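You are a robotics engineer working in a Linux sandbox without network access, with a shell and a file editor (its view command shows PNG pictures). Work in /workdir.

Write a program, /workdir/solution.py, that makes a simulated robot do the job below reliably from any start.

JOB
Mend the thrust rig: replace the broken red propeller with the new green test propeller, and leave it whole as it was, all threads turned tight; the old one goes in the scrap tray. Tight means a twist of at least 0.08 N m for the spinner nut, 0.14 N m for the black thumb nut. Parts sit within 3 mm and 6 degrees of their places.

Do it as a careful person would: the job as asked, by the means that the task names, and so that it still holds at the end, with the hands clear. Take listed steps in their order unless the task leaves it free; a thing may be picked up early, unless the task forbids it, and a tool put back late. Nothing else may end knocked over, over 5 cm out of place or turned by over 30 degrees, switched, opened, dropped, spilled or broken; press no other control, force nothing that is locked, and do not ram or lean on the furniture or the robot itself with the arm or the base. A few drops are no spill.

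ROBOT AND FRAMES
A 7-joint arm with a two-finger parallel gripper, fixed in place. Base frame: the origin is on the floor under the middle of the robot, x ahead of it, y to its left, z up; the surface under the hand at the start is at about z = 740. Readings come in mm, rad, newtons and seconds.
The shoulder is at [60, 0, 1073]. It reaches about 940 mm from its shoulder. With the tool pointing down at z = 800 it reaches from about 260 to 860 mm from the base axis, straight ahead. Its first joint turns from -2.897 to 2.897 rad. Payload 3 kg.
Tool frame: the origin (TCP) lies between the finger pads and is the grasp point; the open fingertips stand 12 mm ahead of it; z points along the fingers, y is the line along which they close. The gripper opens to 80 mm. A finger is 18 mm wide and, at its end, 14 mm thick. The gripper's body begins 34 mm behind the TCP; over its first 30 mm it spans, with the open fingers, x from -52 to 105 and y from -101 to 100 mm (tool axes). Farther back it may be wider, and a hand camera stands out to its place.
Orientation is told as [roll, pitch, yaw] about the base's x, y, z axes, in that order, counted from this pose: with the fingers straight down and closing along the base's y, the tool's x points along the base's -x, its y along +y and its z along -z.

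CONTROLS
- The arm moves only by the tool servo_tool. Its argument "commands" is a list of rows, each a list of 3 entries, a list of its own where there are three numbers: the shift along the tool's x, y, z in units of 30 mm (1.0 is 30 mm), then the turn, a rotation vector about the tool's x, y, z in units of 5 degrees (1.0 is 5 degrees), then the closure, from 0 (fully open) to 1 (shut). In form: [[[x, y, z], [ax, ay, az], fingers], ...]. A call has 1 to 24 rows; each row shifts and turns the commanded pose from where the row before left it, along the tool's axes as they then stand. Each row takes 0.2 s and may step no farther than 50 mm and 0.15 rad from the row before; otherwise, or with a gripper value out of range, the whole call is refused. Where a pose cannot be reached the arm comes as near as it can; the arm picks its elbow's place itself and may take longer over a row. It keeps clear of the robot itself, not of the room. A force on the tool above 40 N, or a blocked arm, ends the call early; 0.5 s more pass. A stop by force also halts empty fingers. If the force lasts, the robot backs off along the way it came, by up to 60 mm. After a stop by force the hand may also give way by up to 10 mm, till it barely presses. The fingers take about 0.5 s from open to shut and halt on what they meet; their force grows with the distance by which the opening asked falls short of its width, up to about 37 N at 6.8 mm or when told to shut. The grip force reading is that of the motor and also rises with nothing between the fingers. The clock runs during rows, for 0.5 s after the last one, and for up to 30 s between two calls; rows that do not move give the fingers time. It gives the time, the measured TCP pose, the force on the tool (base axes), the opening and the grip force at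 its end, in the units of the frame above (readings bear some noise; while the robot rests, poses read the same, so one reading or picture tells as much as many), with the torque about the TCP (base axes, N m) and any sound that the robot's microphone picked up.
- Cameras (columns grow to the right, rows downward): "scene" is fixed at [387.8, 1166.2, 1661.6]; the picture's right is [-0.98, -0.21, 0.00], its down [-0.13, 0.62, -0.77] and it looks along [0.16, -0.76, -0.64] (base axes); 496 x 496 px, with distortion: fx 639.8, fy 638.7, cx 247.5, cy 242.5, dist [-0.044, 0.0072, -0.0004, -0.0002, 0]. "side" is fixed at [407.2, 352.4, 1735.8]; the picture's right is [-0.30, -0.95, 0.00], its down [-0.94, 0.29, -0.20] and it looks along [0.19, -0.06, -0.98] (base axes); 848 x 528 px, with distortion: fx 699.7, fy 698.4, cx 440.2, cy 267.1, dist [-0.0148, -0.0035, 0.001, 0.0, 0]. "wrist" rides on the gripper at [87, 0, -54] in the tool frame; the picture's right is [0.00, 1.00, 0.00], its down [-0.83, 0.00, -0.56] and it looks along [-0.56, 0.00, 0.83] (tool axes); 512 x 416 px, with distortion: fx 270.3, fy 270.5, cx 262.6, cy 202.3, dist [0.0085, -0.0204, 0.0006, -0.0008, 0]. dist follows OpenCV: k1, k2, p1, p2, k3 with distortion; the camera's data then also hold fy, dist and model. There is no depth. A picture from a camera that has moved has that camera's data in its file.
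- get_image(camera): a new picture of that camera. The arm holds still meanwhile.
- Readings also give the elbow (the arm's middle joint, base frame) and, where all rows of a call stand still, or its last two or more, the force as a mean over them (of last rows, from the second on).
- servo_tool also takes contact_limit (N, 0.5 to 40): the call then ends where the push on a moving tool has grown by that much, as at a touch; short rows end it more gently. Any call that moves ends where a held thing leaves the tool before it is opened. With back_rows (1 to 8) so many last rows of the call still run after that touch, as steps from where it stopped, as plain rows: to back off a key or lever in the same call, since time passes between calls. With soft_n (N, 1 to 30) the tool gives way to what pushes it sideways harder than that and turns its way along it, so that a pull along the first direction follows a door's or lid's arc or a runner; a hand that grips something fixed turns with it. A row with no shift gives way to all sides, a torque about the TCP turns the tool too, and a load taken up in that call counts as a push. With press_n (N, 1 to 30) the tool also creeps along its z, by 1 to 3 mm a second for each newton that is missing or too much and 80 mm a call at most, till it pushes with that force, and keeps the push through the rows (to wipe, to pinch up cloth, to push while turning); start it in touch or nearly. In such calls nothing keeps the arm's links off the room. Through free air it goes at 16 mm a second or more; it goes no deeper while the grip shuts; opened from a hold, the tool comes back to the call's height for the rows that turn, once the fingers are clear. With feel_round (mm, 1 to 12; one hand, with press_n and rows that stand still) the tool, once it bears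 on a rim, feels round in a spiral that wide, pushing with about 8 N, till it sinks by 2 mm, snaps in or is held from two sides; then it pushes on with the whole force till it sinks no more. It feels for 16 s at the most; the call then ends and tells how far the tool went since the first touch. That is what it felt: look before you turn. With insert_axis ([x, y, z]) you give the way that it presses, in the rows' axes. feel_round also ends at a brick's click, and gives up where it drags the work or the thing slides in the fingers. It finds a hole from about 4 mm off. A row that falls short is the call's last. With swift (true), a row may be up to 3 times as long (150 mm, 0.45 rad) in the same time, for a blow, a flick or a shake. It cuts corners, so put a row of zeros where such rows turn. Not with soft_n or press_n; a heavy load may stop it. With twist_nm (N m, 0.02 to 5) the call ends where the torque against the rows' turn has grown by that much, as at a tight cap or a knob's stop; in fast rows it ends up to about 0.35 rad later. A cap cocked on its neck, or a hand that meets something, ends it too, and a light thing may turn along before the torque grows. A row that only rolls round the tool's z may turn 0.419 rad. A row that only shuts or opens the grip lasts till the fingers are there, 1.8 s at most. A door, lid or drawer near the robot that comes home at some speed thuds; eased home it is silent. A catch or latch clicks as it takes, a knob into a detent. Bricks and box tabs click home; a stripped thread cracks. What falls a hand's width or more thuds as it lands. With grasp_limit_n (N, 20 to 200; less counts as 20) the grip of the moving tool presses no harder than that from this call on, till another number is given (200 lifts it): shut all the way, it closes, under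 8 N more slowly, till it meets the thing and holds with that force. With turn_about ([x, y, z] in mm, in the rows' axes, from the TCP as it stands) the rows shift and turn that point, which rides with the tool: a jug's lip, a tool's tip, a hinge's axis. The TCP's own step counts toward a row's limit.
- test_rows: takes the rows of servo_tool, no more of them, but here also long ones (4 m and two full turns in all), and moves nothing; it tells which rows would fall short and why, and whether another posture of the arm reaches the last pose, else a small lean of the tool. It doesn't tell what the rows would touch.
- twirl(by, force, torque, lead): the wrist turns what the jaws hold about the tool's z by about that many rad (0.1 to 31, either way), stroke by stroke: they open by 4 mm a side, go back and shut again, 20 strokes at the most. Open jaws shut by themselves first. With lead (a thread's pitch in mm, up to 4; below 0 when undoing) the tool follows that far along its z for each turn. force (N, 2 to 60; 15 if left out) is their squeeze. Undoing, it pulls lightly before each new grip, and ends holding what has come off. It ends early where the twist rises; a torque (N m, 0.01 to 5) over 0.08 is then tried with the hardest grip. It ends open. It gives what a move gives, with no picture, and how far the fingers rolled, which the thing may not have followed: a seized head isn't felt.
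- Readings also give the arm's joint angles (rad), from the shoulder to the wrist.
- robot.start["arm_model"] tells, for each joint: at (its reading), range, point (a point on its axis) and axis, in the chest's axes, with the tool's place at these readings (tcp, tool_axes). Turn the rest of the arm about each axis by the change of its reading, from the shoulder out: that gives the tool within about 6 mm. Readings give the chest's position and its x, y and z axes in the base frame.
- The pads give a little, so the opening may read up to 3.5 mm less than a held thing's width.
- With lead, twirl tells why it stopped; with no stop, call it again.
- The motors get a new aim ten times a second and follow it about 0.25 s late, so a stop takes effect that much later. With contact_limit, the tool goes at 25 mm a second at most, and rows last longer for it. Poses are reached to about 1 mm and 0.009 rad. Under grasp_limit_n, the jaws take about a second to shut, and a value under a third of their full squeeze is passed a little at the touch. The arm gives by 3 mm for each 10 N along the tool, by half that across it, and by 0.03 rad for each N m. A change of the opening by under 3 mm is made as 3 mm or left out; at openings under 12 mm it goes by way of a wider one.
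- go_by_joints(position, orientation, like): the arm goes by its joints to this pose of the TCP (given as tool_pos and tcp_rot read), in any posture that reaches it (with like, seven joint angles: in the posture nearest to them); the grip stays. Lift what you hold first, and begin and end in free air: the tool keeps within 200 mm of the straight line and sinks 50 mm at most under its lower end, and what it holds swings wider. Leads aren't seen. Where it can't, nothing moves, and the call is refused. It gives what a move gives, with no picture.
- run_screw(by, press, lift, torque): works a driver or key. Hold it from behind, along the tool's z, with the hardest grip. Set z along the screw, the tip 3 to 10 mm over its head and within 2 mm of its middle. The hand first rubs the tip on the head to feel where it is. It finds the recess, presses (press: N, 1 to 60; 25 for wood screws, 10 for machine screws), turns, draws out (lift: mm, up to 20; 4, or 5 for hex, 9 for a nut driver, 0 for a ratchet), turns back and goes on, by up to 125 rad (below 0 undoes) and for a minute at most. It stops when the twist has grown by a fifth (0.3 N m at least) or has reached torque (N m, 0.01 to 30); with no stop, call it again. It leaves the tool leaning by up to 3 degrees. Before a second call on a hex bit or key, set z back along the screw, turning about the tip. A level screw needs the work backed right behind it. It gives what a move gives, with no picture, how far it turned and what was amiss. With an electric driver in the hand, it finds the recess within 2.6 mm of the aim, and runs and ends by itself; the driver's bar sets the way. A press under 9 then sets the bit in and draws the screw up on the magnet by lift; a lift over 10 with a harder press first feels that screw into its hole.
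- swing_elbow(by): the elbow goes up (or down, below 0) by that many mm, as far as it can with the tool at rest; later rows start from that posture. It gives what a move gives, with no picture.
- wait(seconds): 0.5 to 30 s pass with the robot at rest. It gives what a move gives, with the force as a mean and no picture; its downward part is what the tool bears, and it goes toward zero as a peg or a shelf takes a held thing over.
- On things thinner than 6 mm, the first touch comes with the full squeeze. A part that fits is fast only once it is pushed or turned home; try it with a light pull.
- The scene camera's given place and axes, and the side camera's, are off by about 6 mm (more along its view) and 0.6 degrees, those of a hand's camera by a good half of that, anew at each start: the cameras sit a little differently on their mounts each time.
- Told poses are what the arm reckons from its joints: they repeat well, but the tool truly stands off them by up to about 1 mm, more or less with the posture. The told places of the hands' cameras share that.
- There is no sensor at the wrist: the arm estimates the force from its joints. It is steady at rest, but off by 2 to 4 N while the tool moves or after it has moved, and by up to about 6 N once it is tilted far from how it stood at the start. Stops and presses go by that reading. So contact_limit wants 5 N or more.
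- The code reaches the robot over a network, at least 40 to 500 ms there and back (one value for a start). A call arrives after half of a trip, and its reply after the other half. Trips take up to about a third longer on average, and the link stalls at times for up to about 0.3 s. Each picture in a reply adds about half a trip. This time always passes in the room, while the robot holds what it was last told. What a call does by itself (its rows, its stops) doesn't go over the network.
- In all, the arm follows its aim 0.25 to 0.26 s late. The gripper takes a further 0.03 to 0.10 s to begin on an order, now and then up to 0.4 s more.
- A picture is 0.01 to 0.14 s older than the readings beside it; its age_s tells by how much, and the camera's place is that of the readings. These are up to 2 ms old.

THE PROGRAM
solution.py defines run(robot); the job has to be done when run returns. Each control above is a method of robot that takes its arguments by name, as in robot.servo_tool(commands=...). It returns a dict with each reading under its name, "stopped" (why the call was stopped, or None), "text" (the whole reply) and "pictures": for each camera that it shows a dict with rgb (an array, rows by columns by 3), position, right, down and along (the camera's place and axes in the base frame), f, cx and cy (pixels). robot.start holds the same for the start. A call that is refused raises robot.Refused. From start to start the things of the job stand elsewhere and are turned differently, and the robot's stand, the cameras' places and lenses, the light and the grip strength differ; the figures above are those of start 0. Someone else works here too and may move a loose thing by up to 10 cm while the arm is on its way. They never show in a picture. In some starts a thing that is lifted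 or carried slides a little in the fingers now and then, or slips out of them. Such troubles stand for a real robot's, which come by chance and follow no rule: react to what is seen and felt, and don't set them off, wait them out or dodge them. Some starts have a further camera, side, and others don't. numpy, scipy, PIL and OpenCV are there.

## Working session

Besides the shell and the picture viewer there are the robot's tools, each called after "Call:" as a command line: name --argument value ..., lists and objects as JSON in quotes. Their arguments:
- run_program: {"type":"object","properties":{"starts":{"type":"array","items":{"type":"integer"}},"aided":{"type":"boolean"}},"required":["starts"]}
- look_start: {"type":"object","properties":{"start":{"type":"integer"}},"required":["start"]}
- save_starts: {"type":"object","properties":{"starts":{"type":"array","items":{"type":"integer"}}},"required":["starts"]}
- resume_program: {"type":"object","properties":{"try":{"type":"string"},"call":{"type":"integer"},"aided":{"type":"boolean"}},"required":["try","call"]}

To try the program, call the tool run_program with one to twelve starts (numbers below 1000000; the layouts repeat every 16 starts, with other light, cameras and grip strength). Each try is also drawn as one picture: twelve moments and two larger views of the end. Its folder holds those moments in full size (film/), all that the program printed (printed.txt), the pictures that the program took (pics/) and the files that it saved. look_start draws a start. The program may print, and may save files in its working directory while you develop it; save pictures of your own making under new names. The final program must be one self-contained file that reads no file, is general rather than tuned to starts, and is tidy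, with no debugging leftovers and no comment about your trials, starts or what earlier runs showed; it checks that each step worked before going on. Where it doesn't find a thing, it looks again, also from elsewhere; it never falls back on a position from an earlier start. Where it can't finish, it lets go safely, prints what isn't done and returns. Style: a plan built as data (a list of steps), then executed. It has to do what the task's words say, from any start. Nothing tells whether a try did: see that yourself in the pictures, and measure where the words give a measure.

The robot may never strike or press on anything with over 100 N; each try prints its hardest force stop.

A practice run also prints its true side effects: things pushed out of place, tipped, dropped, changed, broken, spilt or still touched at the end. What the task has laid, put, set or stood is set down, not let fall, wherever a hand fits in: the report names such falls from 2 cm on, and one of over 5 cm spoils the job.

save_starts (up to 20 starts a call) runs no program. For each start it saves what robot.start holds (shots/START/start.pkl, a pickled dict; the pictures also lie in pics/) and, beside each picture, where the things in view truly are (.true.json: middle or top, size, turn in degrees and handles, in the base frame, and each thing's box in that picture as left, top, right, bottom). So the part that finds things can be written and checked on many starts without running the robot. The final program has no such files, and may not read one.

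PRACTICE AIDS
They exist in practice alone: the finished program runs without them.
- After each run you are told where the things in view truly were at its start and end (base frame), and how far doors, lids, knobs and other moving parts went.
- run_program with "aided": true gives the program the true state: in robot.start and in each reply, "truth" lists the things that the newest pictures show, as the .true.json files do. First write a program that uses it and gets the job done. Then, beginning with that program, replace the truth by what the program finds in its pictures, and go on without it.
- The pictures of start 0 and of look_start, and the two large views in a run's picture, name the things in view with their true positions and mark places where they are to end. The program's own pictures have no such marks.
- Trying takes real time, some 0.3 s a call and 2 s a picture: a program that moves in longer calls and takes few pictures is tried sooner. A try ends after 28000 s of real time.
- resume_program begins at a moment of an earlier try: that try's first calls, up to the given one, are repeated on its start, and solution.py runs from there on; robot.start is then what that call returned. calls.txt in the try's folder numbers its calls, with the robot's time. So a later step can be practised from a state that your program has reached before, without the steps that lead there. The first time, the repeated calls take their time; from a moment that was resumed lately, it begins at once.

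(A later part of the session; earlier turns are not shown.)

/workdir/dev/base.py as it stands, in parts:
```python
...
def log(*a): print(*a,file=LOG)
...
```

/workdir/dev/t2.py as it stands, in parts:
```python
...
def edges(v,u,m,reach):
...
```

View /workdir/view/a.png

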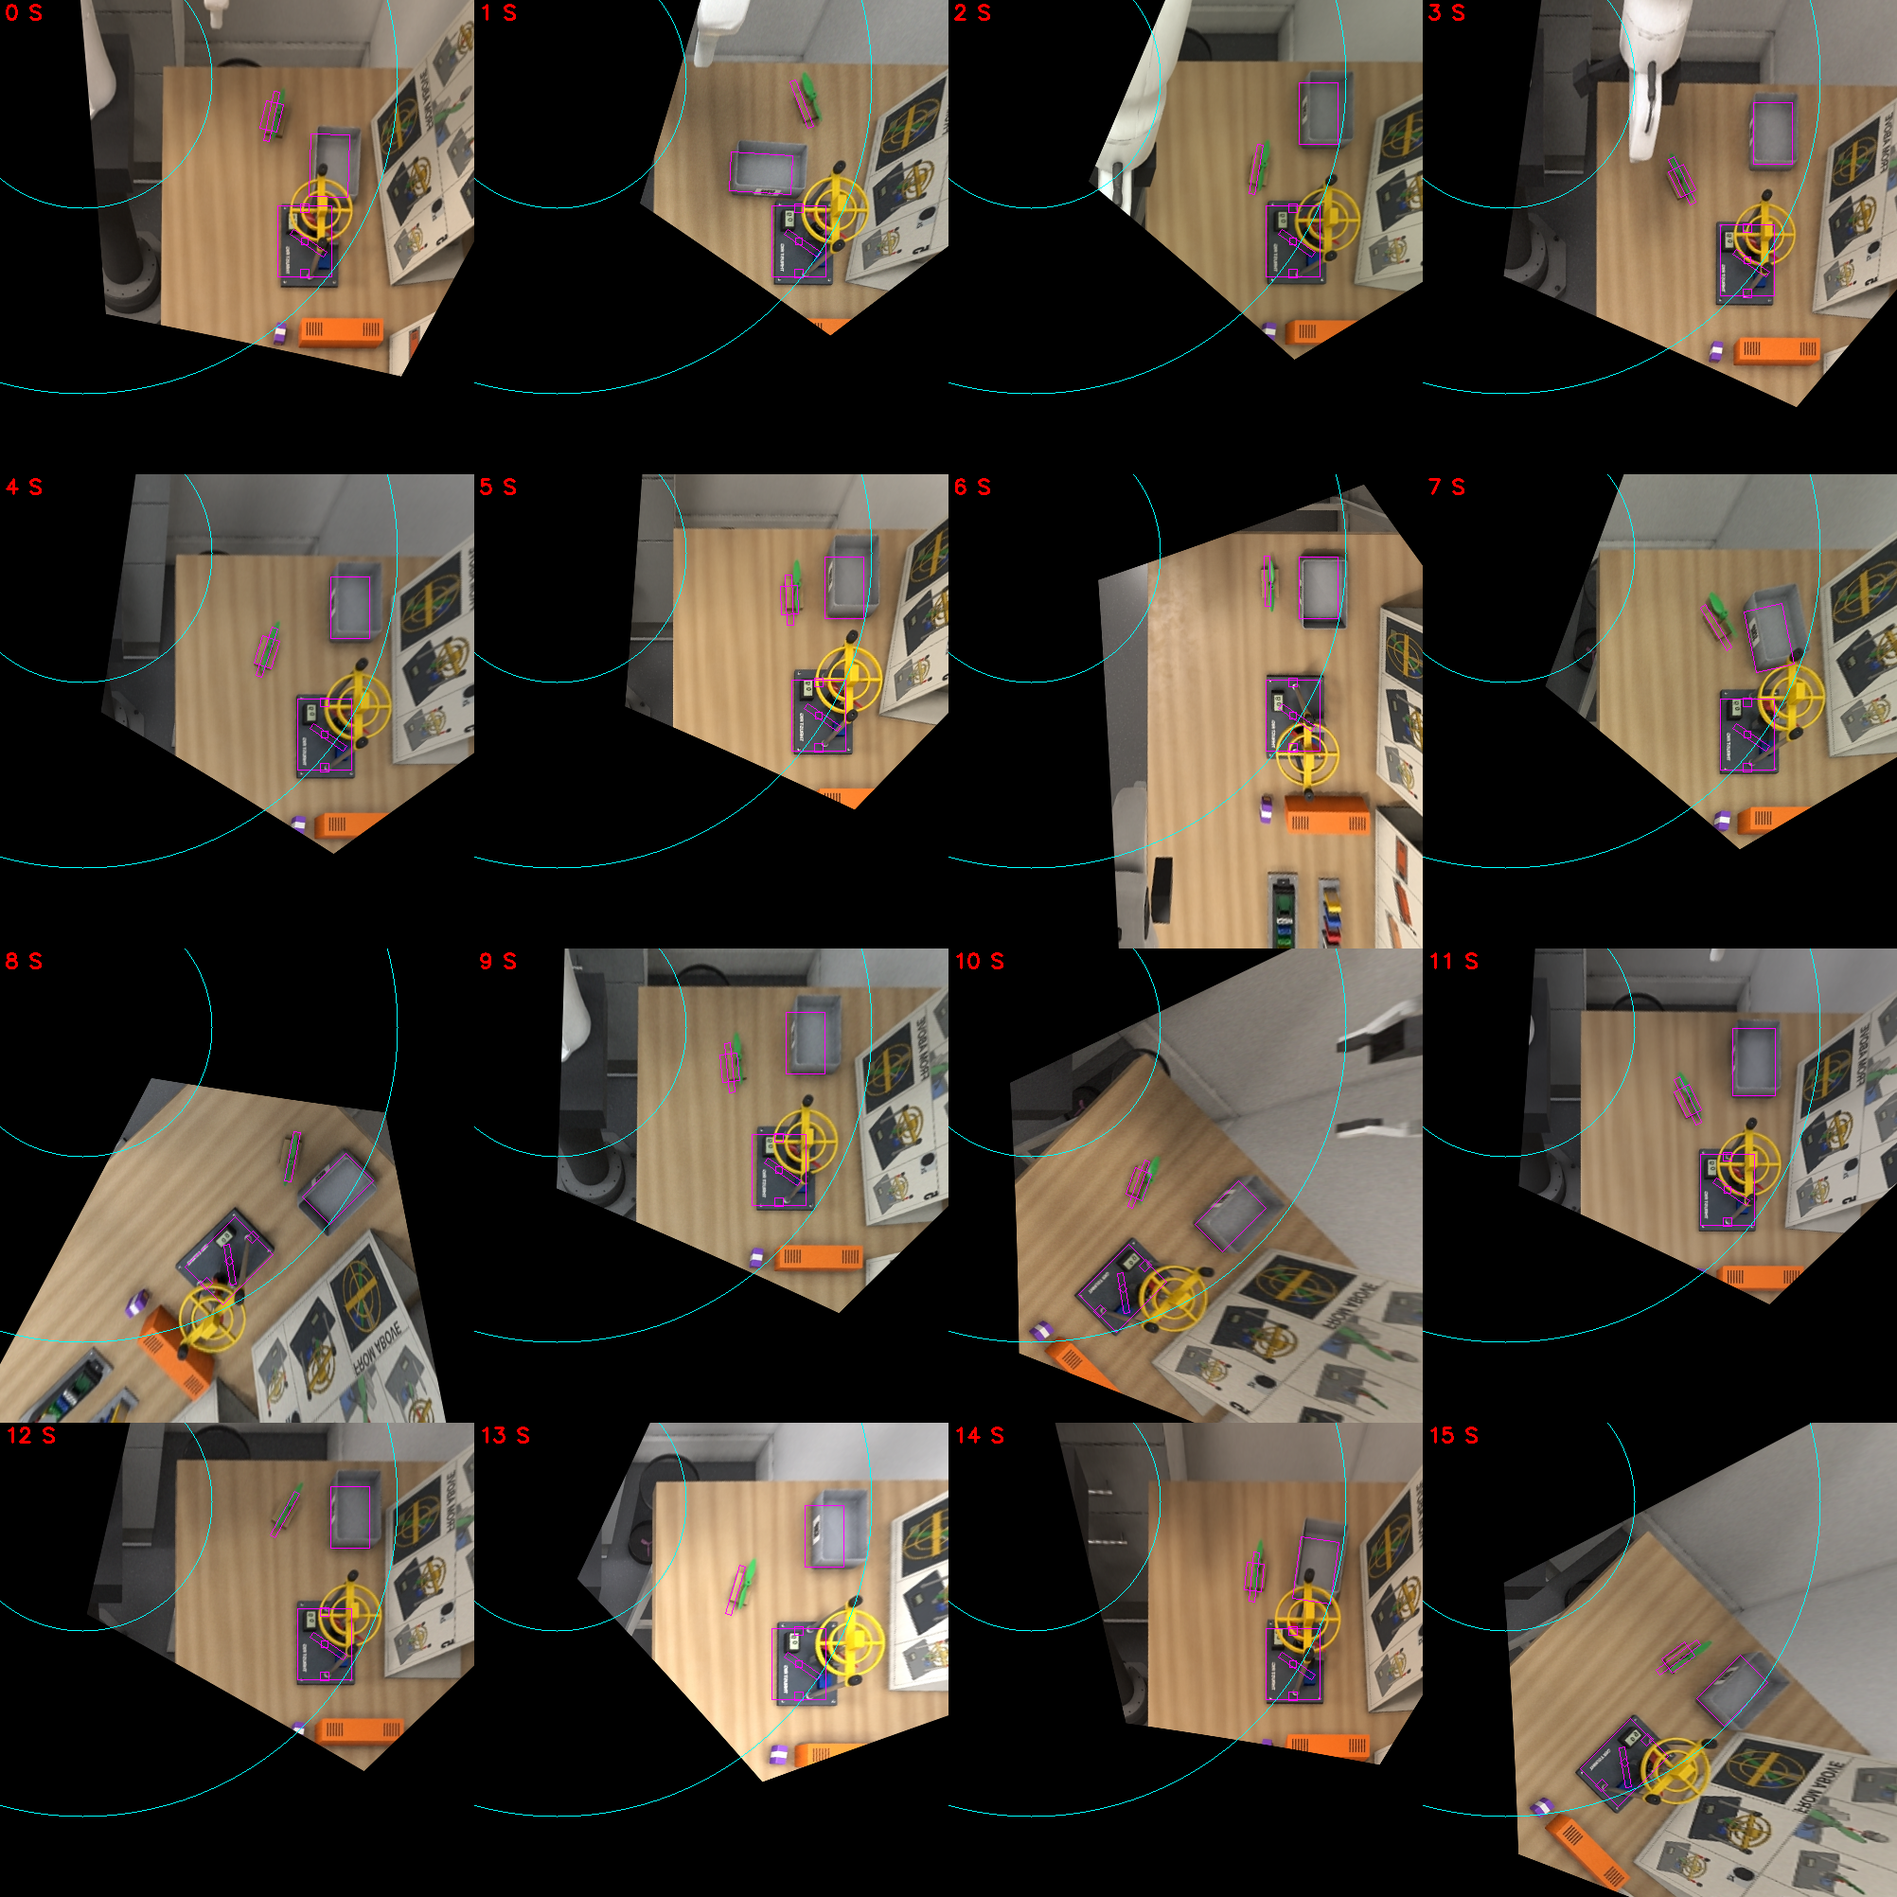

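```bash
cd /workdir; grep -v TRUTH runs/010_start3/log.txt | cut -c1-260 | awk '/touch|press|pull|cone|tq|twirl|twist/ {print}' | head -40; echo; grep -v TRUTH runs/007_start0/log.txt | cut -c1-250 | grep -B2 -A1 touch | head -30
```

```text
  65.2 pull  p [674.9 543.3 862. ] rot [   1.     4.1 -122. ] F [ 1.73  0.94 -4.45] T [0.06 0.03 0.04] op 20.3 g 19.0 j7 -3.33 
  78.2 pull  p [674.7 543.5 863.4] rot [   1.1    4.3 -121.6] F [ 2.07  2.22 -3.2 ] T [ 0.    0.06 -0.03] op 19.7 g 16.8 j7 -3.335 
  92.3 pull  p [674.4 543.6 867. ] rot [   1.2    4.1 -121.8] F [-1.48 -1.   -0.82] T [ 0.2  -0.12 -0.07] op 20.3 g 19.4 j7 -3.337 
 100.2 touch {'contact_limit': 5} p [542.  486.2 799.3] rot [   6.7    6.3 -122.8] F [-2.4 -0.3  4.6] T [-0.23 -0.51 -0.15] op 20.3 g 19.2 j7 -2.84 stops so far: 1, the hardest at 42 N | stopped in row 6: the force on the tool changed by as much as was asked; 
 124.2 touch {'contact_limit': 5} p [674.7 543.1 864.2] rot [ 0.  -4.5 41.8] F [-0.7 -1.4  1.8] T [ 0.16 -0.09  0.19] op 20.3 g 17.1 j7 0.002 stops so far: 1, the hardest at 42 N | stopped in row 11: the force on the tool changed by as much as was asked; the c
 125.7 press  p [674.7 543.1 864.2] rot [ 0.  -4.5 41.8] F [-0.86 -1.43  3.65] T [ 0.15 -0.07  0.2 ] op 20.3 g 16.8 j7 0.002 stops so far: 1, the hardest at 42 N
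 127.8 pull  p [674.8 543.3 867.2] rot [ 0.  -4.5 41.8] F [-1.24 -0.26  0.72] T [ 0.09 -0.18 -0.06] op 20.3 g 16.4 j7 0.002 stops so far: 1, the hardest at 42 N
 130.6 cone  p [674.5 543.8 864.3] rot [ 0.1 -4.7 12.9] F [-2.6 -0.9  3.5] T [ 0.05 -0.21 -0.15] op 20.3 g 16.9 j7 0.508 stops so far: 1, the hardest at 42 N
 132.7 pull  p [674.5 543.8 864.4] rot [ 0.1 -4.6 12.9] F [-1.33  0.66 -5.18] T [ 0.04 -0.21 -0.18] op 20.3 g 17.3 j7 0.506 stops so far: 1, the hardest at 42 N
 232.2 twirl {'by': 1.5, 'lead': 0.8, 'force': 30, 'torque': 0.15} p [639.  545.2 850.1] rot [-1.5 -1.5 81. ] F [-1.29 -0.14  2.29] T [ 0.11 -0.08  0.04] op 0.0 g 20.4 j7 -0.623 stops so far: 9, the hardest at 60 N | fingers rolled: 0.0 | strokes: 0 | stopped:
 238.6 twirl {'by': 1.5, 'lead': 0.8, 'force': 30, 'torque': 0.2} p [650.2 543.6 855.2] rot [-1.9 -2.3 87. ] F [-1.86 -0.82  0.84] T [0.23 0.01 0.03] op 0.0 g 0.1 j7 -0.738 stops so far: 12, the hardest at 60 N | fingers rolled: 0.0 | strokes: 0 | stopped: the
 245.2 twirl {'by': 1.5, 'lead': 0.8, 'force': 30, 'torque': 0.25} p [650.3 540.2 855. ] rot [-1.8 -2.1 87.5] F [-1.34  0.3   0.83] T [ 0.16  0.14 -0.04] op 0.0 g 0.0 j7 -0.747 stops so far: 15, the hardest at 60 N | fingers rolled: 0.0 | strokes: 0 | stopped:
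 251.4 twirl {'by': 1.5, 'lead': 0.8, 'force': 30, 'torque': 0.3} p [650.  539.3 855. ] rot [-1.8 -2.  87.7] F [-3.41 -0.26  0.51] T [ 0.1  -0.12 -0.08] op 0.0 g 0.2 j7 -0.75 stops so far: 18, the hardest at 60 N | fingers rolled: 0.0 | strokes: 0 | stopped: t

 386.2 fine  p [627.  411.8 842.2] rot [-0.2 -0.1 35.1] F [-0.5  0.6 -0.7] T [-0.05 -0.21  0.25] op 14.4 g 18.3 j7 0.206 
 387.2 fine  p [627.  411.8 842.2] rot [-0.2 -0.1 35.1] F [-0.5  0.6 -0.7] T [-0.05 -0.21  0.25] op 14.4 g 18.5 j7 0.206 
 389.8 touch [2.5, 0] {'contact_limit': 6} p [627.5 412.1 835.1] rot [-0.2 -0.1 35.1] F [-0.9  0.   1.3] T [ 0.07 -0.15  0.2 ] op 14.4 g 18.4 j7 0.208 stopped in row 10: the force on the tool changed by as much as was asked; the commanded pose now li
 391.0 servo_tool  p [627.2 411.8 842.1] rot [-0.2  0.  35.1] F [-0.1 -0.5  0. ] T [ 0.08 -0.11  0.1 ] op 14.4 g 18.9 j7 0.206 
--
 395.0 fine  p [625.3 414.  840.9] rot [ 0.2  0.  35.2] F [-0.8 -0.2  0.5] T [-0.04 -0.24  0.12] op 14.4 g 18.4 j7 0.202 
 395.9 fine  p [625.4 413.7 842.4] rot [ 0.2  0.  35.2] F [-0.7 -0.4  0.3] T [-0.02 -0.26  0.1 ] op 14.4 g 18.4 j7 0.201 
 398.9 touch [0, 1.8] {'contact_limit': 6} p [624.8 413.9 835.2] rot [ 0.2  0.  35.2] F [-0.3  0.4  1. ] T [-0.04 -0.07  0.18] op 14.4 g 18.6 j7 0.202 stopped in row 12: the force on the tool changed by as much as was asked; the commanded pose now li
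 400.0 servo_tool  p [624.7 413.7 841.3] rot [ 0.2  0.  35.2] F [-1.   0.1  0. ] T [ 0.13 -0.11  0.01] op 14.4 g 18.0 j7 0.201 
 401.0 servo_tool  p [623.5 412.1 842.1] rot [-0.2  0.2 35.2] F [-0.8  0.8 -0.3] T [ 0.03 -0.08  0.09] op 14.4 g 18.6 j7 0.206 
 406.4 touch [-1.5, 0] {'contact_limit': 6} p [623.9 412.2 819.9] rot [-0.2  0.  35.2] F [ 0.1 -0.3  4.6] T [ 0.09 -0.21  0.28] op 14.4 g 18.6 j7 0.213 
 407.4 touch [-1.5, 0] {'contact_limit': 6} p [623.9 412.2 819.9] rot [-0.2  0.  35.2] F [-1.6 -1.5  8.4] T [ 0.08 -0.18  0.3 ] op 14.4 g 18.8 j7 0.213 
 409.6 servo_tool  p [623.9 411.9 841.1] rot [-0.2  0.2 35.2] F [-0.6  0.8 -0.8] T [ 0.04 -0.17  0.12] op 14.4 g 18.2 j7 0.204 
--
 411.5 fine  p [625.  410.7 842.4] rot [-0.2  0.2 35.2] F [-0.6  0.3 -0.6] T [ 0.   -0.12  0.12] op 14.4 g 18.1 j7 0.201 
 412.5 fine  p [625.  410.7 842.3] rot [-0.2  0.2 35.2] F [-0.6  0.2 -0.5] T [ 0.   -0.14  0.11] op 14.4 g 18.2 j7 0.201 
 417.9 touch [0, -1.2] {'contact_limit': 6} p [624.6 411.5 820. ] rot [-0.2  0.1 35.2] F [-1.7 -0.2  4.2] T [ 0.07 -0.11  0.23] op 14.4 g 18.7 j7 0.208 
 418.9 touch [0, -1.2] {'contact_limit': 6} p [624.8 411.5 820. ] rot [-0.2  0.  35.3] F [-3.  -0.2  7.6] T [ 0.07 -0.1   0.23] op 14.4 g 18.4 j7 0.206 
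 421.1 servo_tool  p [624.8 411.2 841.7] rot [-0.2  0.2 35.2] F [-2.1  0.8 -0.8] T [-0.07 -0.35  0.14] op 14.4 g 18.3 j7 0.201 
--
 425.0 fine  p [625.4 412.4 841.8] rot [-0.2  0.2 35.2] F [-0.7  1.4 -0.3] T [-0.1  -0.13  0.2 ] op 14.4 g 19.0 j7 0.201 
 426.0 fine  p [624.8 411.2 842.3] rot [-0.2  0.2 35.2] F [-0.2  1.1 -0.2] T [-0.07 -0.17  0.15] op 14.4 g 18.6 j7 0.201 
 431.8 touch [0, 0] {'contact_limit': 6} p [624.8 411.7 819.9] rot [-0.2  0.2 35.2] F [-1.2  0.5  1.8] T [ 0.04 -0.19  0.25] op 14.4 g 18.7 j7 0.206 stopped in row 24: the force on the tool changed by as much as was asked; the commanded pose now lies
 432.9 grip  p [624.7 411.7 819.9] rot [-0.2  0.2 35.2] F [-0.99  0.58  1.37] T [ 0.04 -0.17  0.26] op 26.4 g 0.1 j7 0.206 
--
 449.1 servo_tool  p [625.3 411.6 905.3] rot [   0.     0.1 -122.8] F [ 0.  -0.8  0.5] T [ 0.01 -0.11  0.12] op 14.4 g 17.5 j7 -3.089 
 450.3 servo_tool  p [627.3 412.  843.1] rot [   0.     0.1 -122.3] F [-0.2  0.8 -0.4] T [-0.02 -0.12  0.15] op 14.4 g 17.4 j7 -3.079 
 453.4 touch [2.5, 0] {'contact_limit': 6} p [628.2 412.3 835.2] rot [   0.     0.1 -122.3] F [0.6 1.4 1.2] T [-0.13  0.02  0.19] op 14.4 g 17.1 j7 -3.079 stopped in row 12: the force on the tool changed by as much as was asked; the commanded pose no
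 454.5 servo_tool  p [627.8 412.  842.4] rot [  -0.1    0.1 -122.3] F [1.1 0.6 0.7] T [-0.06  0.05  0.1 ] op 14.4 g 18.0 j7 -3.081 
 455.5 servo_tool  p [624.8 413.6 843.3] rot [  -0.1    0.1 -121.8] F [1.2 0.3 0.1] T [ 0.04 -0.01  0.21] op 14.4 g 17.3 j7 -3.082 
```

```bash
cd /workdir; grep -h -o "stopped[: ].*" runs/*/log.txt | sed 's/[0-9.-]\+/N/g' | sort | uniq -c | sort -rn | cut -c1-420; grep -h "twist_nm" runs/*/log.txt | cut -c1-230 | head -24
```

```text
     26 stopped in row N: the force on the tool passed its limit at N N (the readings are from after the stop); the commanded pose is now the measured one
     25 stopped in row N: the force on the tool changed by as much as was asked; the commanded pose now lies on the row's line, as far along as the tool got
      5 stopped: the twist at the wrist rose to the torque asked for
      4 stopped: the jaws are shut, and hold nothing
      1 stopped in row N: the torque grew by the amount asked; the commanded pose is now the measured one
 475.9 on {'twist_nm': 0.2} p [624.7 412.7 835.3] rot [  0.    0.  -65.7] F [-8.6 -3.7  3.5] T [ 0.06 -0.21  0.15] op 14.8 g 17.9 j7 1.787 stops so far: 1, the hardest at 40 N
 490.4 on {'twist_nm': 0.2} p [624.9 411.9 832.1] rot [  0.2  -0.2 -65.6] F [-0.5  0.2  0.6] T [-0.09 -0.31  0.22] op 15.2 g 16.9 j7 1.78 stops so far: 1, the hardest at 40 N
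 502.3 on {'twist_nm': 0.2} p [624.8 412.2 832. ] rot [  0.1  -0.2 -66.5] F [ 0.2 -0.1  1.8] T [0.02 0.02 0.13] op 15.2 g 17.7 j7 1.799 stops so far: 1, the hardest at 40 N
 511.9 on {'twist_nm': 0.2} p [624.5 413.  830.5] rot [  0.3  -0.3 -66.5] F [-1.8  4.2 -0.7] T [ 0.12 -0.25  0.12] op 14.4 g 18.6 j7 1.805 stops so far: 1, the hardest at 40 N
 522.2 on {'twist_nm': 0.2} p [625.1 412.1 830.6] rot [  0.1   0.  -66.3] F [-0.6  0.6  0.2] T [-0.01 -0.03  0.14] op 15.2 g 18.4 j7 1.796 stops so far: 1, the hardest at 40 N
 531.3 on {'twist_nm': 0.2} p [625.1 412.  829.4] rot [  0.4  -0.3 -66.3] F [-0.1  0.7  0.2] T [ 0.02 -0.07  0.15] op 15.2 g 17.4 j7 1.799 stops so far: 1, the hardest at 40 N
 543.0 on {'twist_nm': 0.2} p [625.1 412.1 828.7] rot [  0.   -0.2 -66.5] F [-2.2 -2.  -0.3] T [-0.03 -0.23  0.13] op 14.8 g 17.4 j7 1.815 stops so far: 1, the hardest at 40 N
 552.1 on {'twist_nm': 0.2} p [625.2 412.3 828.4] rot [  0.   -0.2 174.1] F [ 0.3 -1.6  0.6] T [ 0.14 -0.09  0.22] op 15.6 g 19.0 j7 -2.019 stops so far: 1, the hardest at 40 N | stopped in row 5: the torque grew by the amount ask
```

```bash
mkdir -p /workdir/src; cd /workdir; cat > src/a_head.py <<'EOF'
"""Mend the thrust rig: swap the broken red propeller for the green one.

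The job is the list PLAN at the end of this file. Lengths are in mm, angles in
rad, places in the base frame. Heights of parts count from the bench top.
"""
from dataclasses import dataclass, field

import cv2
import numpy as np
from scipy import ndimage
from scipy.spatial.transform import Rotation

UP = np.array([0.0, 0.0, 1.0])
NO_TILT = np.zeros(3)

# The rig, as built.
BENCH = 740.0                      # first guess; a touch on the guard sets it right
GUARD_SEAT = 99.0                  # the guard's underside on its posts
GUARD_THICK, GUARD_TALL = 5.0, 22.0
GUARD_RINGS = ((66.0, 70.0), (40.0, 44.0))
BAR_HALF, SPOKE_HALF = 8.0, 2.7
POST_SPAN, STUD_TOP = 82.0, 113.5
HUB_SEAT, HUB_TALL, HUB_WIDE = 66.0, 9.3, 14.0
SHAFT_TOP = 81.7
PEG_SEAT = 18.0
TRAY_SIZE, TRAY_FLOOR, TRAY_RIM = (170.0, 110.0), 4.0, 30.0
PITCH = 0.8

# The hand.
TIP = 12.0                         # fingertips ahead of the TCP
BODY = (-52.0, 105.0, 101.0, 34.0)  # back, front, half width, distance behind the TCP
LIGHT, FIRM = 20, 200              # grip limits


class Trouble(Exception):
    """Something went wrong that a step may try again."""


class GiveUp(Exception):
    """The job cannot go on."""


def turn(vector):
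    return Rotation.from_rotvec(vector).as_matrix()


def spin(angle):
    return turn(UP * angle)


def heading(angle):
    return np.array([np.cos(angle), np.sin(angle), 0.0])


def at_height(place, z):
    return np.array([place[0], place[1], z], float)


def apart(a, b):
    return float(np.hypot(a[0] - b[0], a[1] - b[1]))


def nearest_angle(angle, to, period=2 * np.pi):
    return angle + period * np.round((to - angle) / period)


EOF
cat > src/b_see.py <<'EOF'
# ---------------------------------------------------------------- pictures

class View:
    """A picture with its camera. `mount` corrects the camera's told place, axes and focal length."""

    def __init__(self, picture, mount=None, tool=None):
        self.picture, self.tool = picture, tool
        self.rgb = np.asarray(picture['rgb'], np.float32)
        self.middle = np.array([picture['cx'], picture['cy']], float)
        self.dist = np.array(picture.get('dist', np.zeros(5)), float)
        self.correct(np.zeros(7) if mount is None else mount)
        self.last_row = self.rgb.shape[0] - 2
        if tool is not None:
            self.last_row = self.project(tool[0] + tool[1] @ [9.0, 0.0, TIP])[1] - 10

    def correct(self, mount, shift=0.0):
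        told = self.picture
        axes = np.array([told['right'], told['down'], told['along']], float).T
        self.eye = np.array(told['position'], float) + axes @ mount[:3] + shift
        self.axes = axes @ turn(mount[3:6])
        self.focal = np.array([told['f'], told.get('fy', told['f'])]) * (1 + mount[6])
        return self

    def project(self, points):
        seen = (np.asarray(points, float) - self.eye) @ self.axes
        x, y = (np.clip(seen[..., i] / np.maximum(seen[..., 2], 1e-3), -1.5, 1.5) for i in (0, 1))
        k1, k2, p1, p2, k3 = self.dist
        rr = x * x + y * y
        gain = 1 + rr * (k1 + rr * (k2 + rr * k3))
        bent = [x * gain + 2 * p1 * x * y + p2 * (rr + 2 * x * x),
                y * gain + 2 * p2 * x * y + p1 * (rr + 2 * y * y)]
        return np.stack(bent, -1) * self.focal + self.middle

    def sample(self, pixels):
        pixels = pixels.astype(np.float32)
        return cv2.remap(self.rgb, pixels[..., 0], pixels[..., 1], cv2.INTER_LINEAR)

    def shows(self, pixels, past_fingers=False):
        last = self.rgb.shape[0] - 2 if past_fingers else self.last_row
        x, y = pixels[..., 0], pixels[..., 1]
        return (x > 1) & (x < self.rgb.shape[1] - 2) & (y > 1) & (y < last)


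class Chart:
    """A view redrawn from straight above, true to scale on the level plane through `centre`."""

    def __init__(self, view, centre, half, step, past_fingers=False):
        self.step = step
        ticks = np.arange(-half, half + step / 2, step)
        x, y = np.meshgrid(centre[0] + ticks, centre[1] + ticks)
        self.points = np.stack([x, y, np.full_like(x, centre[2])], -1)
        pixels = view.project(self.points)
        self.rgb = view.sample(pixels)
        self.known = view.shows(pixels, past_fingers)

    def offsets(self, reach):
        ticks = np.arange(-round(reach / self.step), round(reach / self.step) + 1) * self.step
        return np.meshgrid(ticks, ticks)

    def mean(self, values, kernel, least=0.5):
        """The mean of `values` under `kernel` at each place; 0 where too little of it is in view."""
        kernel = kernel.astype(np.float32) / kernel.sum()
        seen, total = (cv2.filter2D(layer.astype(np.float32), -1, kernel, borderType=cv2.BORDER_CONSTANT)
                       for layer in (self.known, values * self.known))
        return np.where(seen > least, total / np.maximum(seen, 1e-3), 0.0)

    def peak(self, score):
        best = np.unravel_index(np.argmax(score), score.shape)
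        top = ndimage.label(score >= 0.95 * score[best])[0]
        return self.points[top == top[best]].mean(0), float(score[best])

    def blobs(self, mask, bridge=0.0):
        """The patches of `mask` as (points, share of bare wood round them)."""
        mask = mask & self.known
        reach = int(round(bridge / self.step))
        joined = ndimage.binary_dilation(mask, iterations=reach) if reach else mask
        labels, _ = ndimage.label(joined, np.ones((3, 3)))
        wood, rim = wooden(self), int(np.ceil(12 / self.step))
        found = []
        for number, box in enumerate(ndimage.find_objects(labels), 1):
            box = tuple(slice(max(part.start - rim, 0), part.stop + rim) for part in box)
            own = labels[box] == number
            if (own & mask[box]).sum() * self.step ** 2 >= 25:
                away = ndimage.distance_transform_edt(~own) * self.step
                band = (away > 5) & (away <= 12)
                found.append((self.points[box][own & mask[box]], float(np.mean(wood[box][band])) if band.any() else 0.0))
        return found


def channels(rgb):
    return rgb[..., 0], rgb[..., 1], rgb[..., 2]


def yellowness(rgb):
    r, g, b = channels(rgb)
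    return (np.minimum(r, g) - b) / (np.maximum(r, g) + 20)


def greenness(rgb):
    r, g, b = channels(rgb)
    return (g - np.maximum(r, b)) / (g + 20)


def redness(rgb):
    r, g, b = channels(rgb)
    return (r - np.maximum(g, b) - np.abs(g - b)) / (r + 20)


def warmth(rgb):
    r, _, b = channels(rgb)
    return (r - b) / (r + 10)


def wood_tone(chart):
    """The warmth and the brightness of the bench top in this chart."""
    r, g, b = channels(chart.rgb)
    warm = warmth(chart.rgb)
    likely = chart.known & (warm > 0.2) & (warm < 0.6) & (g > b) & (r >= g) & (r > 50)
    if not likely.any():
        return 0.4, 150.0
    return float(np.median(warm[likely])), float(np.median(r[likely]))


def wooden(chart):
    tone, _ = wood_tone(chart)
    r, g, b = channels(chart.rgb)
    warm, hue = warmth(chart.rgb), (g - b) / np.maximum(r - b, 1)
    return chart.known & (warm > 0.5 * tone) & (warm < tone + 0.22) & (hue > 0.25) & (hue < 1.0)


def greyish(chart):
    return (warmth(chart.rgb) < 0.5 * wood_tone(chart)[0]) & (greenness(chart.rgb) < 0.12)


@dataclass
class Sighting:
    place: np.ndarray
    yaw: float = 0.0
    score: float = 1.0
    length: float = 0.0
    width: float = 0.0


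def spread(points, score=1.0):
    """The middle, the long axis and the extent of a patch."""
    middle = points.mean(0)
    off = points[:, :2] - middle[:2]
    minor, major = np.linalg.eigh(off.T @ off)[1].T
    return Sighting(middle, float(np.arctan2(major[1], major[0])), score, np.ptp(off @ major), np.ptp(off @ minor))


def find_guard(view, centre, half):
    """The guard's rings on the plane of `centre`; the yaw is that of its bar."""
    chart = Chart(view, centre, half + 90, 2.0, past_fingers=True)
    ink = np.clip((yellowness(chart.rgb) - 0.3) / 0.3, 0, 1)
    radius = np.hypot(*chart.offsets(84))
    rings = [chart.mean(ink, (radius > low - 1) & (radius < high + 1), 0.7) for low, high in GUARD_RINGS]
    gaps = ((radius > 50) & (radius < 60)) | ((radius > 76) & (radius < 84)) | ((radius > 26) & (radius < 34))
    place, score = chart.peak(np.minimum(*rings) - chart.mean(ink, gaps))
    if score < 0.2:
        return None
    off = chart.points - place
    near = (np.hypot(off[..., 0], off[..., 1]) < 62) & (np.hypot(off[..., 0], off[..., 1]) > 24) & chart.known
    angles = np.radians(np.arange(0, 180, 2))
    bars = [ink[near][np.abs(off[near] @ heading(angle + np.pi / 2)) < BAR_HALF].sum() for angle in angles]
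    return Sighting(place, float(angles[np.argmax(bars)]), score)


def find_tray(view, centre, half, rig):
    """A grey oblong of the tray's size with wood round it, not the rig's plate."""
    chart = Chart(view, centre, half + 120, 4.0)
    grey, wood = greyish(chart), wooden(chart)
    dark = chart.rgb.max(-1) < 0.28 * wood_tone(chart)[1]
    allowed = np.hypot(*(chart.points - rig)[..., :2].transpose(2, 0, 1)) > 140
    x, y = chart.offsets(124)
    best = None
    for yaw in np.radians(np.arange(0, 180, 4)):
        beyond = np.maximum(np.abs(x * np.cos(yaw) + y * np.sin(yaw)) - TRAY_SIZE[0] / 2,
                            np.abs(y * np.cos(yaw) - x * np.sin(yaw)) - TRAY_SIZE[1] / 2)
        inside = chart.mean(grey & ~dark, beyond < -20, 0.8) * chart.mean(grey, (beyond >= -20) & (beyond < 0), 0.8)
        place, score = chart.peak(inside * chart.mean(wood, (beyond > 2) & (beyond < 22), 0.7) * allowed)
        if score > 0.45 and (best is None or score > best.score):
            best = Sighting(place, float(yaw), score)
    return best


def find_propeller(view, centre, half, colour, length, on_wood=True):
    """A long, thin patch of the propeller's colour."""
    chart = Chart(view, centre, half + 70, max(half / 250, 0.7))
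    found = [spread(points, wood) for points, wood in chart.blobs(colour(chart.rgb) > 0.15, bridge=7)]
    found = [one for one in found if 0.75 < one.length / length < 1.3 and one.width < 36
             and (one.score > 0.55 or not on_wood)]
    return min(found, key=lambda one: abs(one.length / length - 1) - one.score, default=None)


def find_hole(view, centre, half=6.0):
    """The dark bore in the top of a hub or nut, on the plane of `centre`."""
    chart = Chart(view, centre, half + 7, 0.2, past_fingers=True)
    light = np.log(chart.rgb[..., 1] + 15)
    radius = np.hypot(*chart.offsets(5))
    rise = chart.mean(light, (radius > 3.0) & (radius < 4.6)) - chart.mean(light, (radius > 1.3) & (radius < 2.4))
    rise[np.hypot(*(chart.points - centre)[..., :2].transpose(2, 0, 1)) > half] = 0
    place, score = chart.peak(rise)
    return Sighting(place, score=score) if score > 0.2 else None


def find_nuts(view, centre, half, black):
    """Thumb nuts (black) or the spinner's dome (bright grey) on bare wood, the nearest first."""
    chart = Chart(view, centre, half + 20, max(half / 300, 0.5))
    level = chart.rgb.max(-1) / wood_tone(chart)[1]
    mask = greyish(chart) & (level < 0.5 if black else level > 0.4)
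    least, most = (17, 42) if black else (7, 26)
    found = [spread(points, wood) for points, wood in chart.blobs(mask)]
    found = [one for one in found if one.score > 0.6 and least < one.length < most and one.width > 0.6 * least]
    return sorted(found, key=lambda one: apart(one.place, centre))


# ---------------------------------------------------------------- fitting the guard's outline

def guard_outline():
    """Points on the guard's upper edges and their outward normals, in its own frame."""
    points, normals = [], []
    for ring in GUARD_RINGS:
        angles = np.radians(np.arange(2, 360, 5))
        angles = angles[(np.abs(np.sin(angles)) * ring[0] > 13) & (np.abs(np.cos(angles)) * ring[0] > 6)]
        for radius, side in zip(ring, (-1, 1)):
            points += [heading(angle) * radius for angle in angles]
            normals += [heading(angle) * side for angle in angles]
    for sx, sy in ((1, 1), (1, -1), (-1, 1), (-1, -1)):
        for along in (26, 30, 34, 48, 52, 56, 60):
            points += [(sx * along, sy * BAR_HALF, 0), (sx * SPOKE_HALF, sy * along, 0)]
            normals += [(0, sy, 0), (sx, 0, 0)]
    return np.array(points, float) + UP * GUARD_THICK, np.array(normals, float)


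def silhouette(view, place, axes, outline):
    """Where the outline shows in the picture, and the picture's direction out of the guard there."""
    points, normals = outline[0] @ axes.T + place, outline[1] @ axes.T
    wall_shows = np.sum((view.eye - points) * normals, 1) > 0
    points = points - np.outer(wall_shows * (GUARD_THICK - 0.4), axes[:, 2])
    pixels = view.project(points)
    run = view.project(points + np.cross(axes[:, 2], normals)) - pixels
    out = run[:, ::-1] * [1, -1] / (np.linalg.norm(run, axis=1)[:, None] + 1e-9)
    return pixels, out * np.sign(np.sum(out * (view.project(points + normals) - pixels), 1))[:, None]


def yellow_edges(view, pixels, out, reach):
    """Along each direction, the place within `reach` pixels where yellow gives way to the background."""
    steps = np.arange(-reach - 3, reach + 3.01, 0.25)
    lines = pixels[:, None] + out[:, None] * steps[:, None]
    colours = view.sample(lines)
    ink, offsets, each = yellowness(colours), steps[12:-12], np.arange(len(pixels))
    fall = (ink[:, 8:-16] - ink[:, 16:-8]) * (ink[:, 4:-20] > 0.5) * (ink[:, 20:-4] < 0.42)
    best = np.argmax(fall * (1 - 0.3 * (offsets / reach) ** 2), 1)
    across = colours[each[:, None], best[:, None] + np.arange(2, 23)]
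    profile = np.einsum('ijk,ik->ij', across, across[:, 0] - across[:, -1])
    inner, outer = profile[:, :3].mean(1, keepdims=True), profile[:, -3:].mean(1, keepdims=True)
    covered = np.clip((profile - outer) / (inner - outer + 1e-6), 0, 1).sum(1)
    found = pixels + out * (offsets[best] + (covered - 10.5) / 4)[:, None]
    return found, (fall[each, best] > 0.1) & view.shows(lines, past_fingers=True).all(1)


def fit_guard(arrange, guess, spreads, reaches=(12, 7, 4, 2, 2)):
    """Adjust the numbers `guess` till the outline lies on the yellow edges.

    arrange(numbers) gives (view, place, axes) for each picture. Returns the
    numbers and, for each picture, the share of the outline that matches.
    """
    outline, numbers = guard_outline(), np.array(guess, float)
    for reach in reaches:
        seen = []
        for view, place, axes in arrange(numbers):
            pixels, out = silhouette(view, place, axes, outline)
            seen.append((*yellow_edges(view, pixels, out, reach), out))

        def misses(trial):
            return [np.sum((found - silhouette(*scene, outline)[0]) * out, 1)[good]
                    for scene, (found, good, out) in zip(arrange(trial), seen)]

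        for _ in range(2):
            miss = np.concatenate(misses(numbers))
            slope = np.array([np.concatenate(misses(numbers + nudge)) - miss
                              for nudge in np.diag(spreads) * 1e-3]).T * 1e3
            weighed = slope.T / (1 + (6 * miss / reach) ** 2)
            numbers -= spreads * np.linalg.solve(weighed @ slope + np.eye(len(numbers)),
                                                 weighed @ miss + (numbers - guess) / spreads)
    return numbers, [np.sum(np.abs(miss) < 1) / len(outline[0]) for miss in misses(numbers)]


def calibrate(views, rough):
    """The hand camera's mount and the guard's place, from pictures of the guard all round."""
    def arrange(numbers):
        place = at_height(numbers, rough.place[2])
        return [(view.correct(numbers[3:]), place, spin(numbers[2])) for view in views]

    guess = np.r_[rough.place[:2], rough.yaw, np.zeros(7)]
    spreads = np.array([20, 20, 0.2, 4, 4, 4, 0.008, 0.008, 0.008, 0.003])
    numbers, shares = fit_guard(arrange, guess, spreads)
    return numbers[3:], Sighting(at_height(numbers, rough.place[2]), numbers[2], float(np.median(shares)))


def locate_guard(view, place, axes, give, rock):
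    """The guard's place and axes near the given ones: `give` mm along x, y, z and `rock` rad about them."""
    def arrange(numbers):
        return [(view, place + numbers[:3], turn(numbers[3:]) @ axes)]

    numbers, shares = fit_guard(arrange, np.zeros(6), np.r_[give, rock].astype(float))
    return (*arrange(numbers)[0][1:], shares[0])


EOF
cat > dev/t4.py <<'EOF'
exec(open('src/a_head.py').read()); exec(open('src/b_see.py').read())
import pickle,json,glob,time
np.set_printoptions(precision=2,suppress=True,linewidth=200)
load=lambda f:pickle.load(open(f,'rb'))
def err(s,t,per=180):
    if s is None: return '   none   '
    p=t.get('centre',t.get('top')); return '%4.1f/%3.0f/%.2f'%(apart(s.place,p),(np.degrees(s.yaw)-t['yaw']+90)%180-90,s.score)
for st in range(16):
    d=load('shots/%d/start.pkl'%st); T={}
    for f in glob.glob('shots/%d/pics/*.true.json'%st):
        for t in json.load(open(f))['things']: T[t['name']]=t
    out=[];t0=time.time()
    for cam in('scene','side','wrist'):
        R=Rotation.from_euler('xyz',d['tcp_rot']).as_matrix()@np.diag([-1,1,-1])
        v=View(d['pictures'][cam],tool=(np.array(d['tool_pos']),R) if cam=='wrist' else None)
        c=np.array(d['tool_pos']); rig=np.array(T['propeller guard']['centre'])
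        out+=[err(find_guard(v,at_height(c,842),650),T['propeller guard']),err(find_tray(v,at_height(rig,758),500,rig),T['scrap tray']),err(find_propeller(v,at_height(rig,763),500,greenness,127),T['green test propeller']),'|']
    print('%2d'%st,' '.join(out),'%.1f'%(time.time()-t0))
EOF
python dev/t4.py
```

```text
 0 15.4/  2/0.44 11.0/  0/0.57 21.7/  0/1.00 |  4.2/  0/0.45  4.9/  0/0.83  5.7/ -0/1.00 |  2.5/  0/0.56 11.4/  4/0.74  7.2/  1/1.00 | 13.0
 1  7.8/  2/0.64  9.4/ -3/0.66  5.2/  1/1.00 |  3.0/  2/0.45  5.4/  1/0.91  7.4/  0/1.00 |  4.9/  0/0.40  0.7/ -3/0.82 14.5/  0/0.79 | 12.8
 2  5.9/  2/0.61  5.9/  6/0.71  4.7/  1/1.00 |  7.5/  0/0.52 10.8/  2/0.93  7.1/  1/1.00 |  7.6/  0/0.40    none       none    | 12.0
 3 14.7/  0/0.47 14.9/  2/0.81 13.1/  1/1.00 |  6.4/  0/0.36  6.1/  2/0.97  5.2/  0/1.00 |  8.9/  0/0.39    none    16.3/  0/1.00 | 11.5
 4  5.0/  0/0.56 18.3/  2/0.66  5.8/  0/1.00 |  5.5/  0/0.47  7.3/  2/0.87  7.1/ -0/0.99 |    none       none     7.8/ -0/1.00 | 11.1
 5  9.9/  0/0.64  7.6/  2/0.66 15.4/  1/1.00 | 10.7/  2/0.48 15.0/ -2/0.90 14.4/  1/1.00 |  5.0/  0/0.25    none    18.0/  1/1.00 | 11.3
 6  1.9/ -2/0.42  3.6/ -2/0.92  4.0/ -0/1.00 |  8.8/  0/0.40  7.8/  2/0.96  6.0/ -0/1.00 |  2.0/  2/0.45    none    13.1/ -0/1.00 | 13.0
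 7  6.7/  2/0.64 24.6/ -2/0.61 20.0/  1/1.00 |  3.3/  2/0.53  2.2/  2/0.93  4.0/  1/1.00 |  5.4/  0/0.45    none       none    | 11.8
 8 19.1/ -1/0.48 15.1/ -7/0.65 19.3/  1/1.00 |  3.5/  1/0.47  6.3/  1/0.89  6.1/  1/1.00 |  2.1/  1/0.64 356.6/  1/0.47 11.4/  1/1.00 | 12.0
 9 12.8/  0/0.53 17.1/  2/0.69 14.8/  1/1.00 |  9.3/  0/0.47  9.8/  2/0.91  6.3/ -0/1.00 |  9.8/  0/0.53  6.3/ -6/0.83  8.1/ -0/1.00 | 11.6
10  8.3/ -1/0.49 10.4/  5/0.63 17.4/  1/1.00 |  5.4/  1/0.55  3.7/  1/0.90  7.0/  1/1.00 |  4.4/  1/0.57    none     8.8/  1/1.00 | 12.0
11  7.1/  0/0.47 10.0/  6/0.74  7.3/  1/1.00 | 10.2/  0/0.39 10.8/  2/0.67 10.0/  1/0.81 |  1.7/  0/0.49  9.4/ -2/0.67  6.3/  1/1.00 | 12.5
12  2.6/  0/0.50  5.0/  2/0.67  3.7/  0/1.00 |  7.6/  0/0.39  7.8/  2/0.94  5.8/  0/1.00 |    none    17.0/  2/0.71  8.9/  0/1.00 | 11.9
13 14.1/  0/0.67  5.8/  2/0.57 12.8/  1/1.00 |  1.6/  0/0.45  4.1/ -2/0.86  3.9/  0/1.00 |    none    29.3/ 10/0.64    none    | 11.9
14  1.7/  2/0.51 21.2/  2/0.74  3.4/  1/1.00 |  3.3/  0/0.39  2.2/  2/0.97  5.5/  1/1.00 |  6.1/-88/0.27    none    14.3/  1/1.00 | 12.7
15  5.3/  1/0.55 18.3/  5/0.58  2.0/  1/1.00 |  3.9/  1/0.44  7.1/  1/0.90  7.3/  0/1.00 |    none     7.4/  5/0.70  6.8/  0/1.00 | 11.5
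```

```bash
cd /workdir; sed -i 's/reaches=(12, 7, 4, 2, 2)/reaches=(22, 14, 8, 4, 2, 2)/' src/b_see.py; cat > dev/t5.py <<'EOF'
exec(open('src/a_head.py').read()); exec(open('src/b_see.py').read())
import pickle,json,glob,time
np.set_printoptions(precision=2,suppress=True,linewidth=200)
load=lambda f:pickle.load(open(f,'rb'))
rng=np.random.default_rng(0)
def V(f,m=None):
    d=load(f+'.pkl'); return View(d['pic'],m,(d['p'],d['R']))
def err(s,t,per=180):
    if s is None: return '   none   '
    p=t.get('centre',t.get('top')); return '%s/%.1f/%.2f'%((s.place-p)[:2].round(1),(np.degrees(s.yaw)-t['yaw']+90)%180-90,s.score)
M={}
for st in(16,17,18,19,24,25,26,29):
    D='runs/011_start%d/'%st; T={}
    for n in('o0','c0','t0','g0'):
        for t in load(D+n+'.pkl')['truth']: T[t['name']]=t
    g=T['propeller guard']; c=at_height(g['centre'],839)
    t0=time.time(); res=[]
    for k in range(3):
        vs=[V(D+n) for n in('o0','c0','c1','c2','c3')]
        m,s=calibrate(vs,Sighting(c+heading(rng.uniform(0,7))*10,np.radians(g['yaw']+rng.uniform(-4,4)))); res.append(np.r_[s.place[:2]-c[:2],m[:3]])
    print(st,err(s,g),m[:3],np.degrees(m[3:6]),'spread',np.ptp(res,axis=0).max().round(2),'t %.1f'%((time.time()-t0)/3)); M[st]=m
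    o=[]
    for n in('c0','c1','c2','c3','n0','n1'):
        p,A,sh=locate_guard(V(D+n,m),s.place,spin(s.yaw),[1,1,1],[.002]*3); o.append('%s %.2f'%((p-s.place).round(1),sh))
    print('    ',' '.join(o))
    gr=T['green test propeller']; o=[]
    for n in('g0','g1'):
        v=V(D+n,m); f=find_propeller(v,at_height(gr['centre'],764),100,greenness,127); h=find_hole(v,at_height(gr['centre'],767.3)+[2,2,0]); o+=[err(f,gr),err(h,gr)]
    print('    ',' '.join(o),'tray',err(find_tray(V(D+'t0',m),at_height(T['scrap tray']['centre'],765),120,c),T['scrap tray']),
      'red',[err(find_propeller(V(D+n,m),at_height(c,812),10,redness,104,False),T['broken red propeller']) for n in('c0',)])
pickle.dump(M,open('dev/mounts.pkl','wb'))
EOF
python dev/t5.py
```

```text
16 [ 0.4 -0.3]/-0.1/0.84 [ 0.42  0.71 -5.16] [-0.25 -0.04  0.52] spread 0.01 t 0.3
     [ 0.1 -0.1 -0.1] 0.94 [-0.  -0.2  0.2] 0.94 [-0.2 -0.2  0.4] 0.66 [ 0.   0.2 -0.1] 0.84 [-0.1 -0.2  0.9] 0.81 [-0.3 -0.2  0. ] 0.72
     [ 0.6 -2.1]/-0.0/1.00 [ 0.2 -0.8]/78.0/1.12    none    [ 0.1 -0.8]/78.0/1.04 tray [-2.  2.]/0.0/0.75 red ['   none   ']
17 [ 0.1 -0.1]/-0.1/0.85 [-0.46 -1.65 -9.34] [ 0.02 -0.01 -0.32] spread 0.01 t 0.3
     [ 0.2 -0.2  0. ] 0.96 [-0.2 -0.1  0. ] 0.96 [0.2 0.1 0.1] 0.42 [-0.1  0.  -0.2] 0.86 [-0.   0.   0.2] 0.78 [ 0.2 -0.4 -0. ] 0.72
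     [-0.3 -1.9]/0.2/1.00 [-0.  -0.8]/-69.0/0.59    none    [-0.2 -1.2]/-69.0/0.87 tray [0. 0.]/1.0/0.85 red ['   none   ']
18 [ 0.2 -0.2]/-0.1/0.86 [-0.6   2.33  3.08] [-0.28  0.34  0.25] spread 0.0 t 0.3
     [ 0.  -0.1  0.1] 0.96 [-0.1  0.1  0. ] 0.95 [ 0.1  0.  -0.1] 0.64 [-0.1  0.  -0.1] 0.86 [-0.2 -0.2  0.2] 0.76 [ 0.1 -0.1 -0.2] 0.49
     [ 0.6 -2. ]/0.5/1.00 [ 0.2 -0.6]/81.0/0.56    none    [ 0.  -1.1]/81.0/0.86 tray [-2.  0.]/-2.0/0.92 red ['   none   ']
19 [ 0.6 -0.6]/-0.0/0.86 [-2.5   0.44 -0.51] [-0.04 -0.   -0.17] spread 0.01 t 0.3
     [-0.2 -0.1  0.1] 0.96 [-0.1  0.1  0.1] 0.97 [-0.   0.1 -0.1] 0.57 [ 0.1 -0.1 -0.1] 0.86 [-0.3 -0.1  0.1] 0.81 [ 0.2 -0.1  0.1] 0.55
     [-0.  -1.4]/0.4/1.00 [ 0.1 -0.6]/-64.0/0.77    none    [ 0.2 -0.8]/-64.0/0.88 tray [-2.  0.]/2.0/0.92 red ['   none   ']
24 [0.2 0. ]/-0.1/0.76 [-2.32  2.69  5.92] [-0.32 -0.1   0.16] spread 0.01 t 0.3
     [-0.1 -0.2 -0.1] 0.85 [-0.   0.   0.3] 0.78 [-0.  -0.  -0.1] 0.63 [ 0.1  0.  -0. ] 0.66 [-0.   0.2  0.4] 0.52 [ 0.  -0.2  0.1] 0.36
     [ 0.6 -1.8]/0.7/1.00 [ 0.1 -0.8]/79.0/0.62    none    [ 0.3 -1. ]/79.0/0.68 tray [-1.3 -2.7]/1.0/0.94 red ['   none   ']
25 [-0.3 -0.3]/-0.1/0.71 [0.13 1.95 4.33] [-0.25  0.39 -0.16] spread 0.01 t 0.3
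     [-0.  0.  0.] 0.96 [ 0.2  0.  -0.5] 0.94 [-0.   0.   0.1] 0.50 [0.2 0.1 0.3] 0.72 [ 0.1 -0.1  0.2] 0.76 [ 0.  -0.3 -0.3] 0.56
     [-0.3 -1.5]/-0.1/1.00 [-0.4 -0.2]/-84.0/0.41    none    [-0.4 -1.1]/-84.0/0.61 tray [-2. -2.]/2.0/0.91 red ['   none   ']
26 [ 1.1 -1.1]/-0.1/0.92 [-1.34 -4.75 -2.53] [ 0.12 -0.12  0.23] spread 0.01 t 0.3
     [-0.3  0.1  0.4] 0.94 [ 0.1  0.1 -0.1] 0.97 [-0.1  0.  -0.2] 0.65 [ 0.  -0.1 -0. ] 0.92 [0.  0.1 0.2] 0.71 [0.1 0.  0.2] 0.71
     [ 1.4 -1.9]/0.6/1.00 [ 0.9 -1. ]/70.0/0.96    none    [ 0.8 -0.8]/70.0/0.96 tray [ 0. -4.]/1.0/0.88 red ['   none   ']
29 [-0.4  0.1]/-0.0/0.79 [ 0.85  3.81 -4.69] [ 0.24 -0.27  0.01] spread 0.01 t 0.3
     [-0.  -0.2  0.4] 0.97 [-0.2 -0.   0. ] 0.94 [-0.   0.2 -0.2] 0.49 [ 0.1  0.2 -0.1] 0.80 [ 0.  -0.2  0.3] 0.80 [-0.  -0.3  0.3] 0.69
     [-0.2 -1.7]/0.4/1.00 [-0.8  0. ]/74.0/0.57    none    [-0.9  0. ]/74.0/0.82 tray [-2.  0.]/2.0/0.92 red ['   none   ']
```

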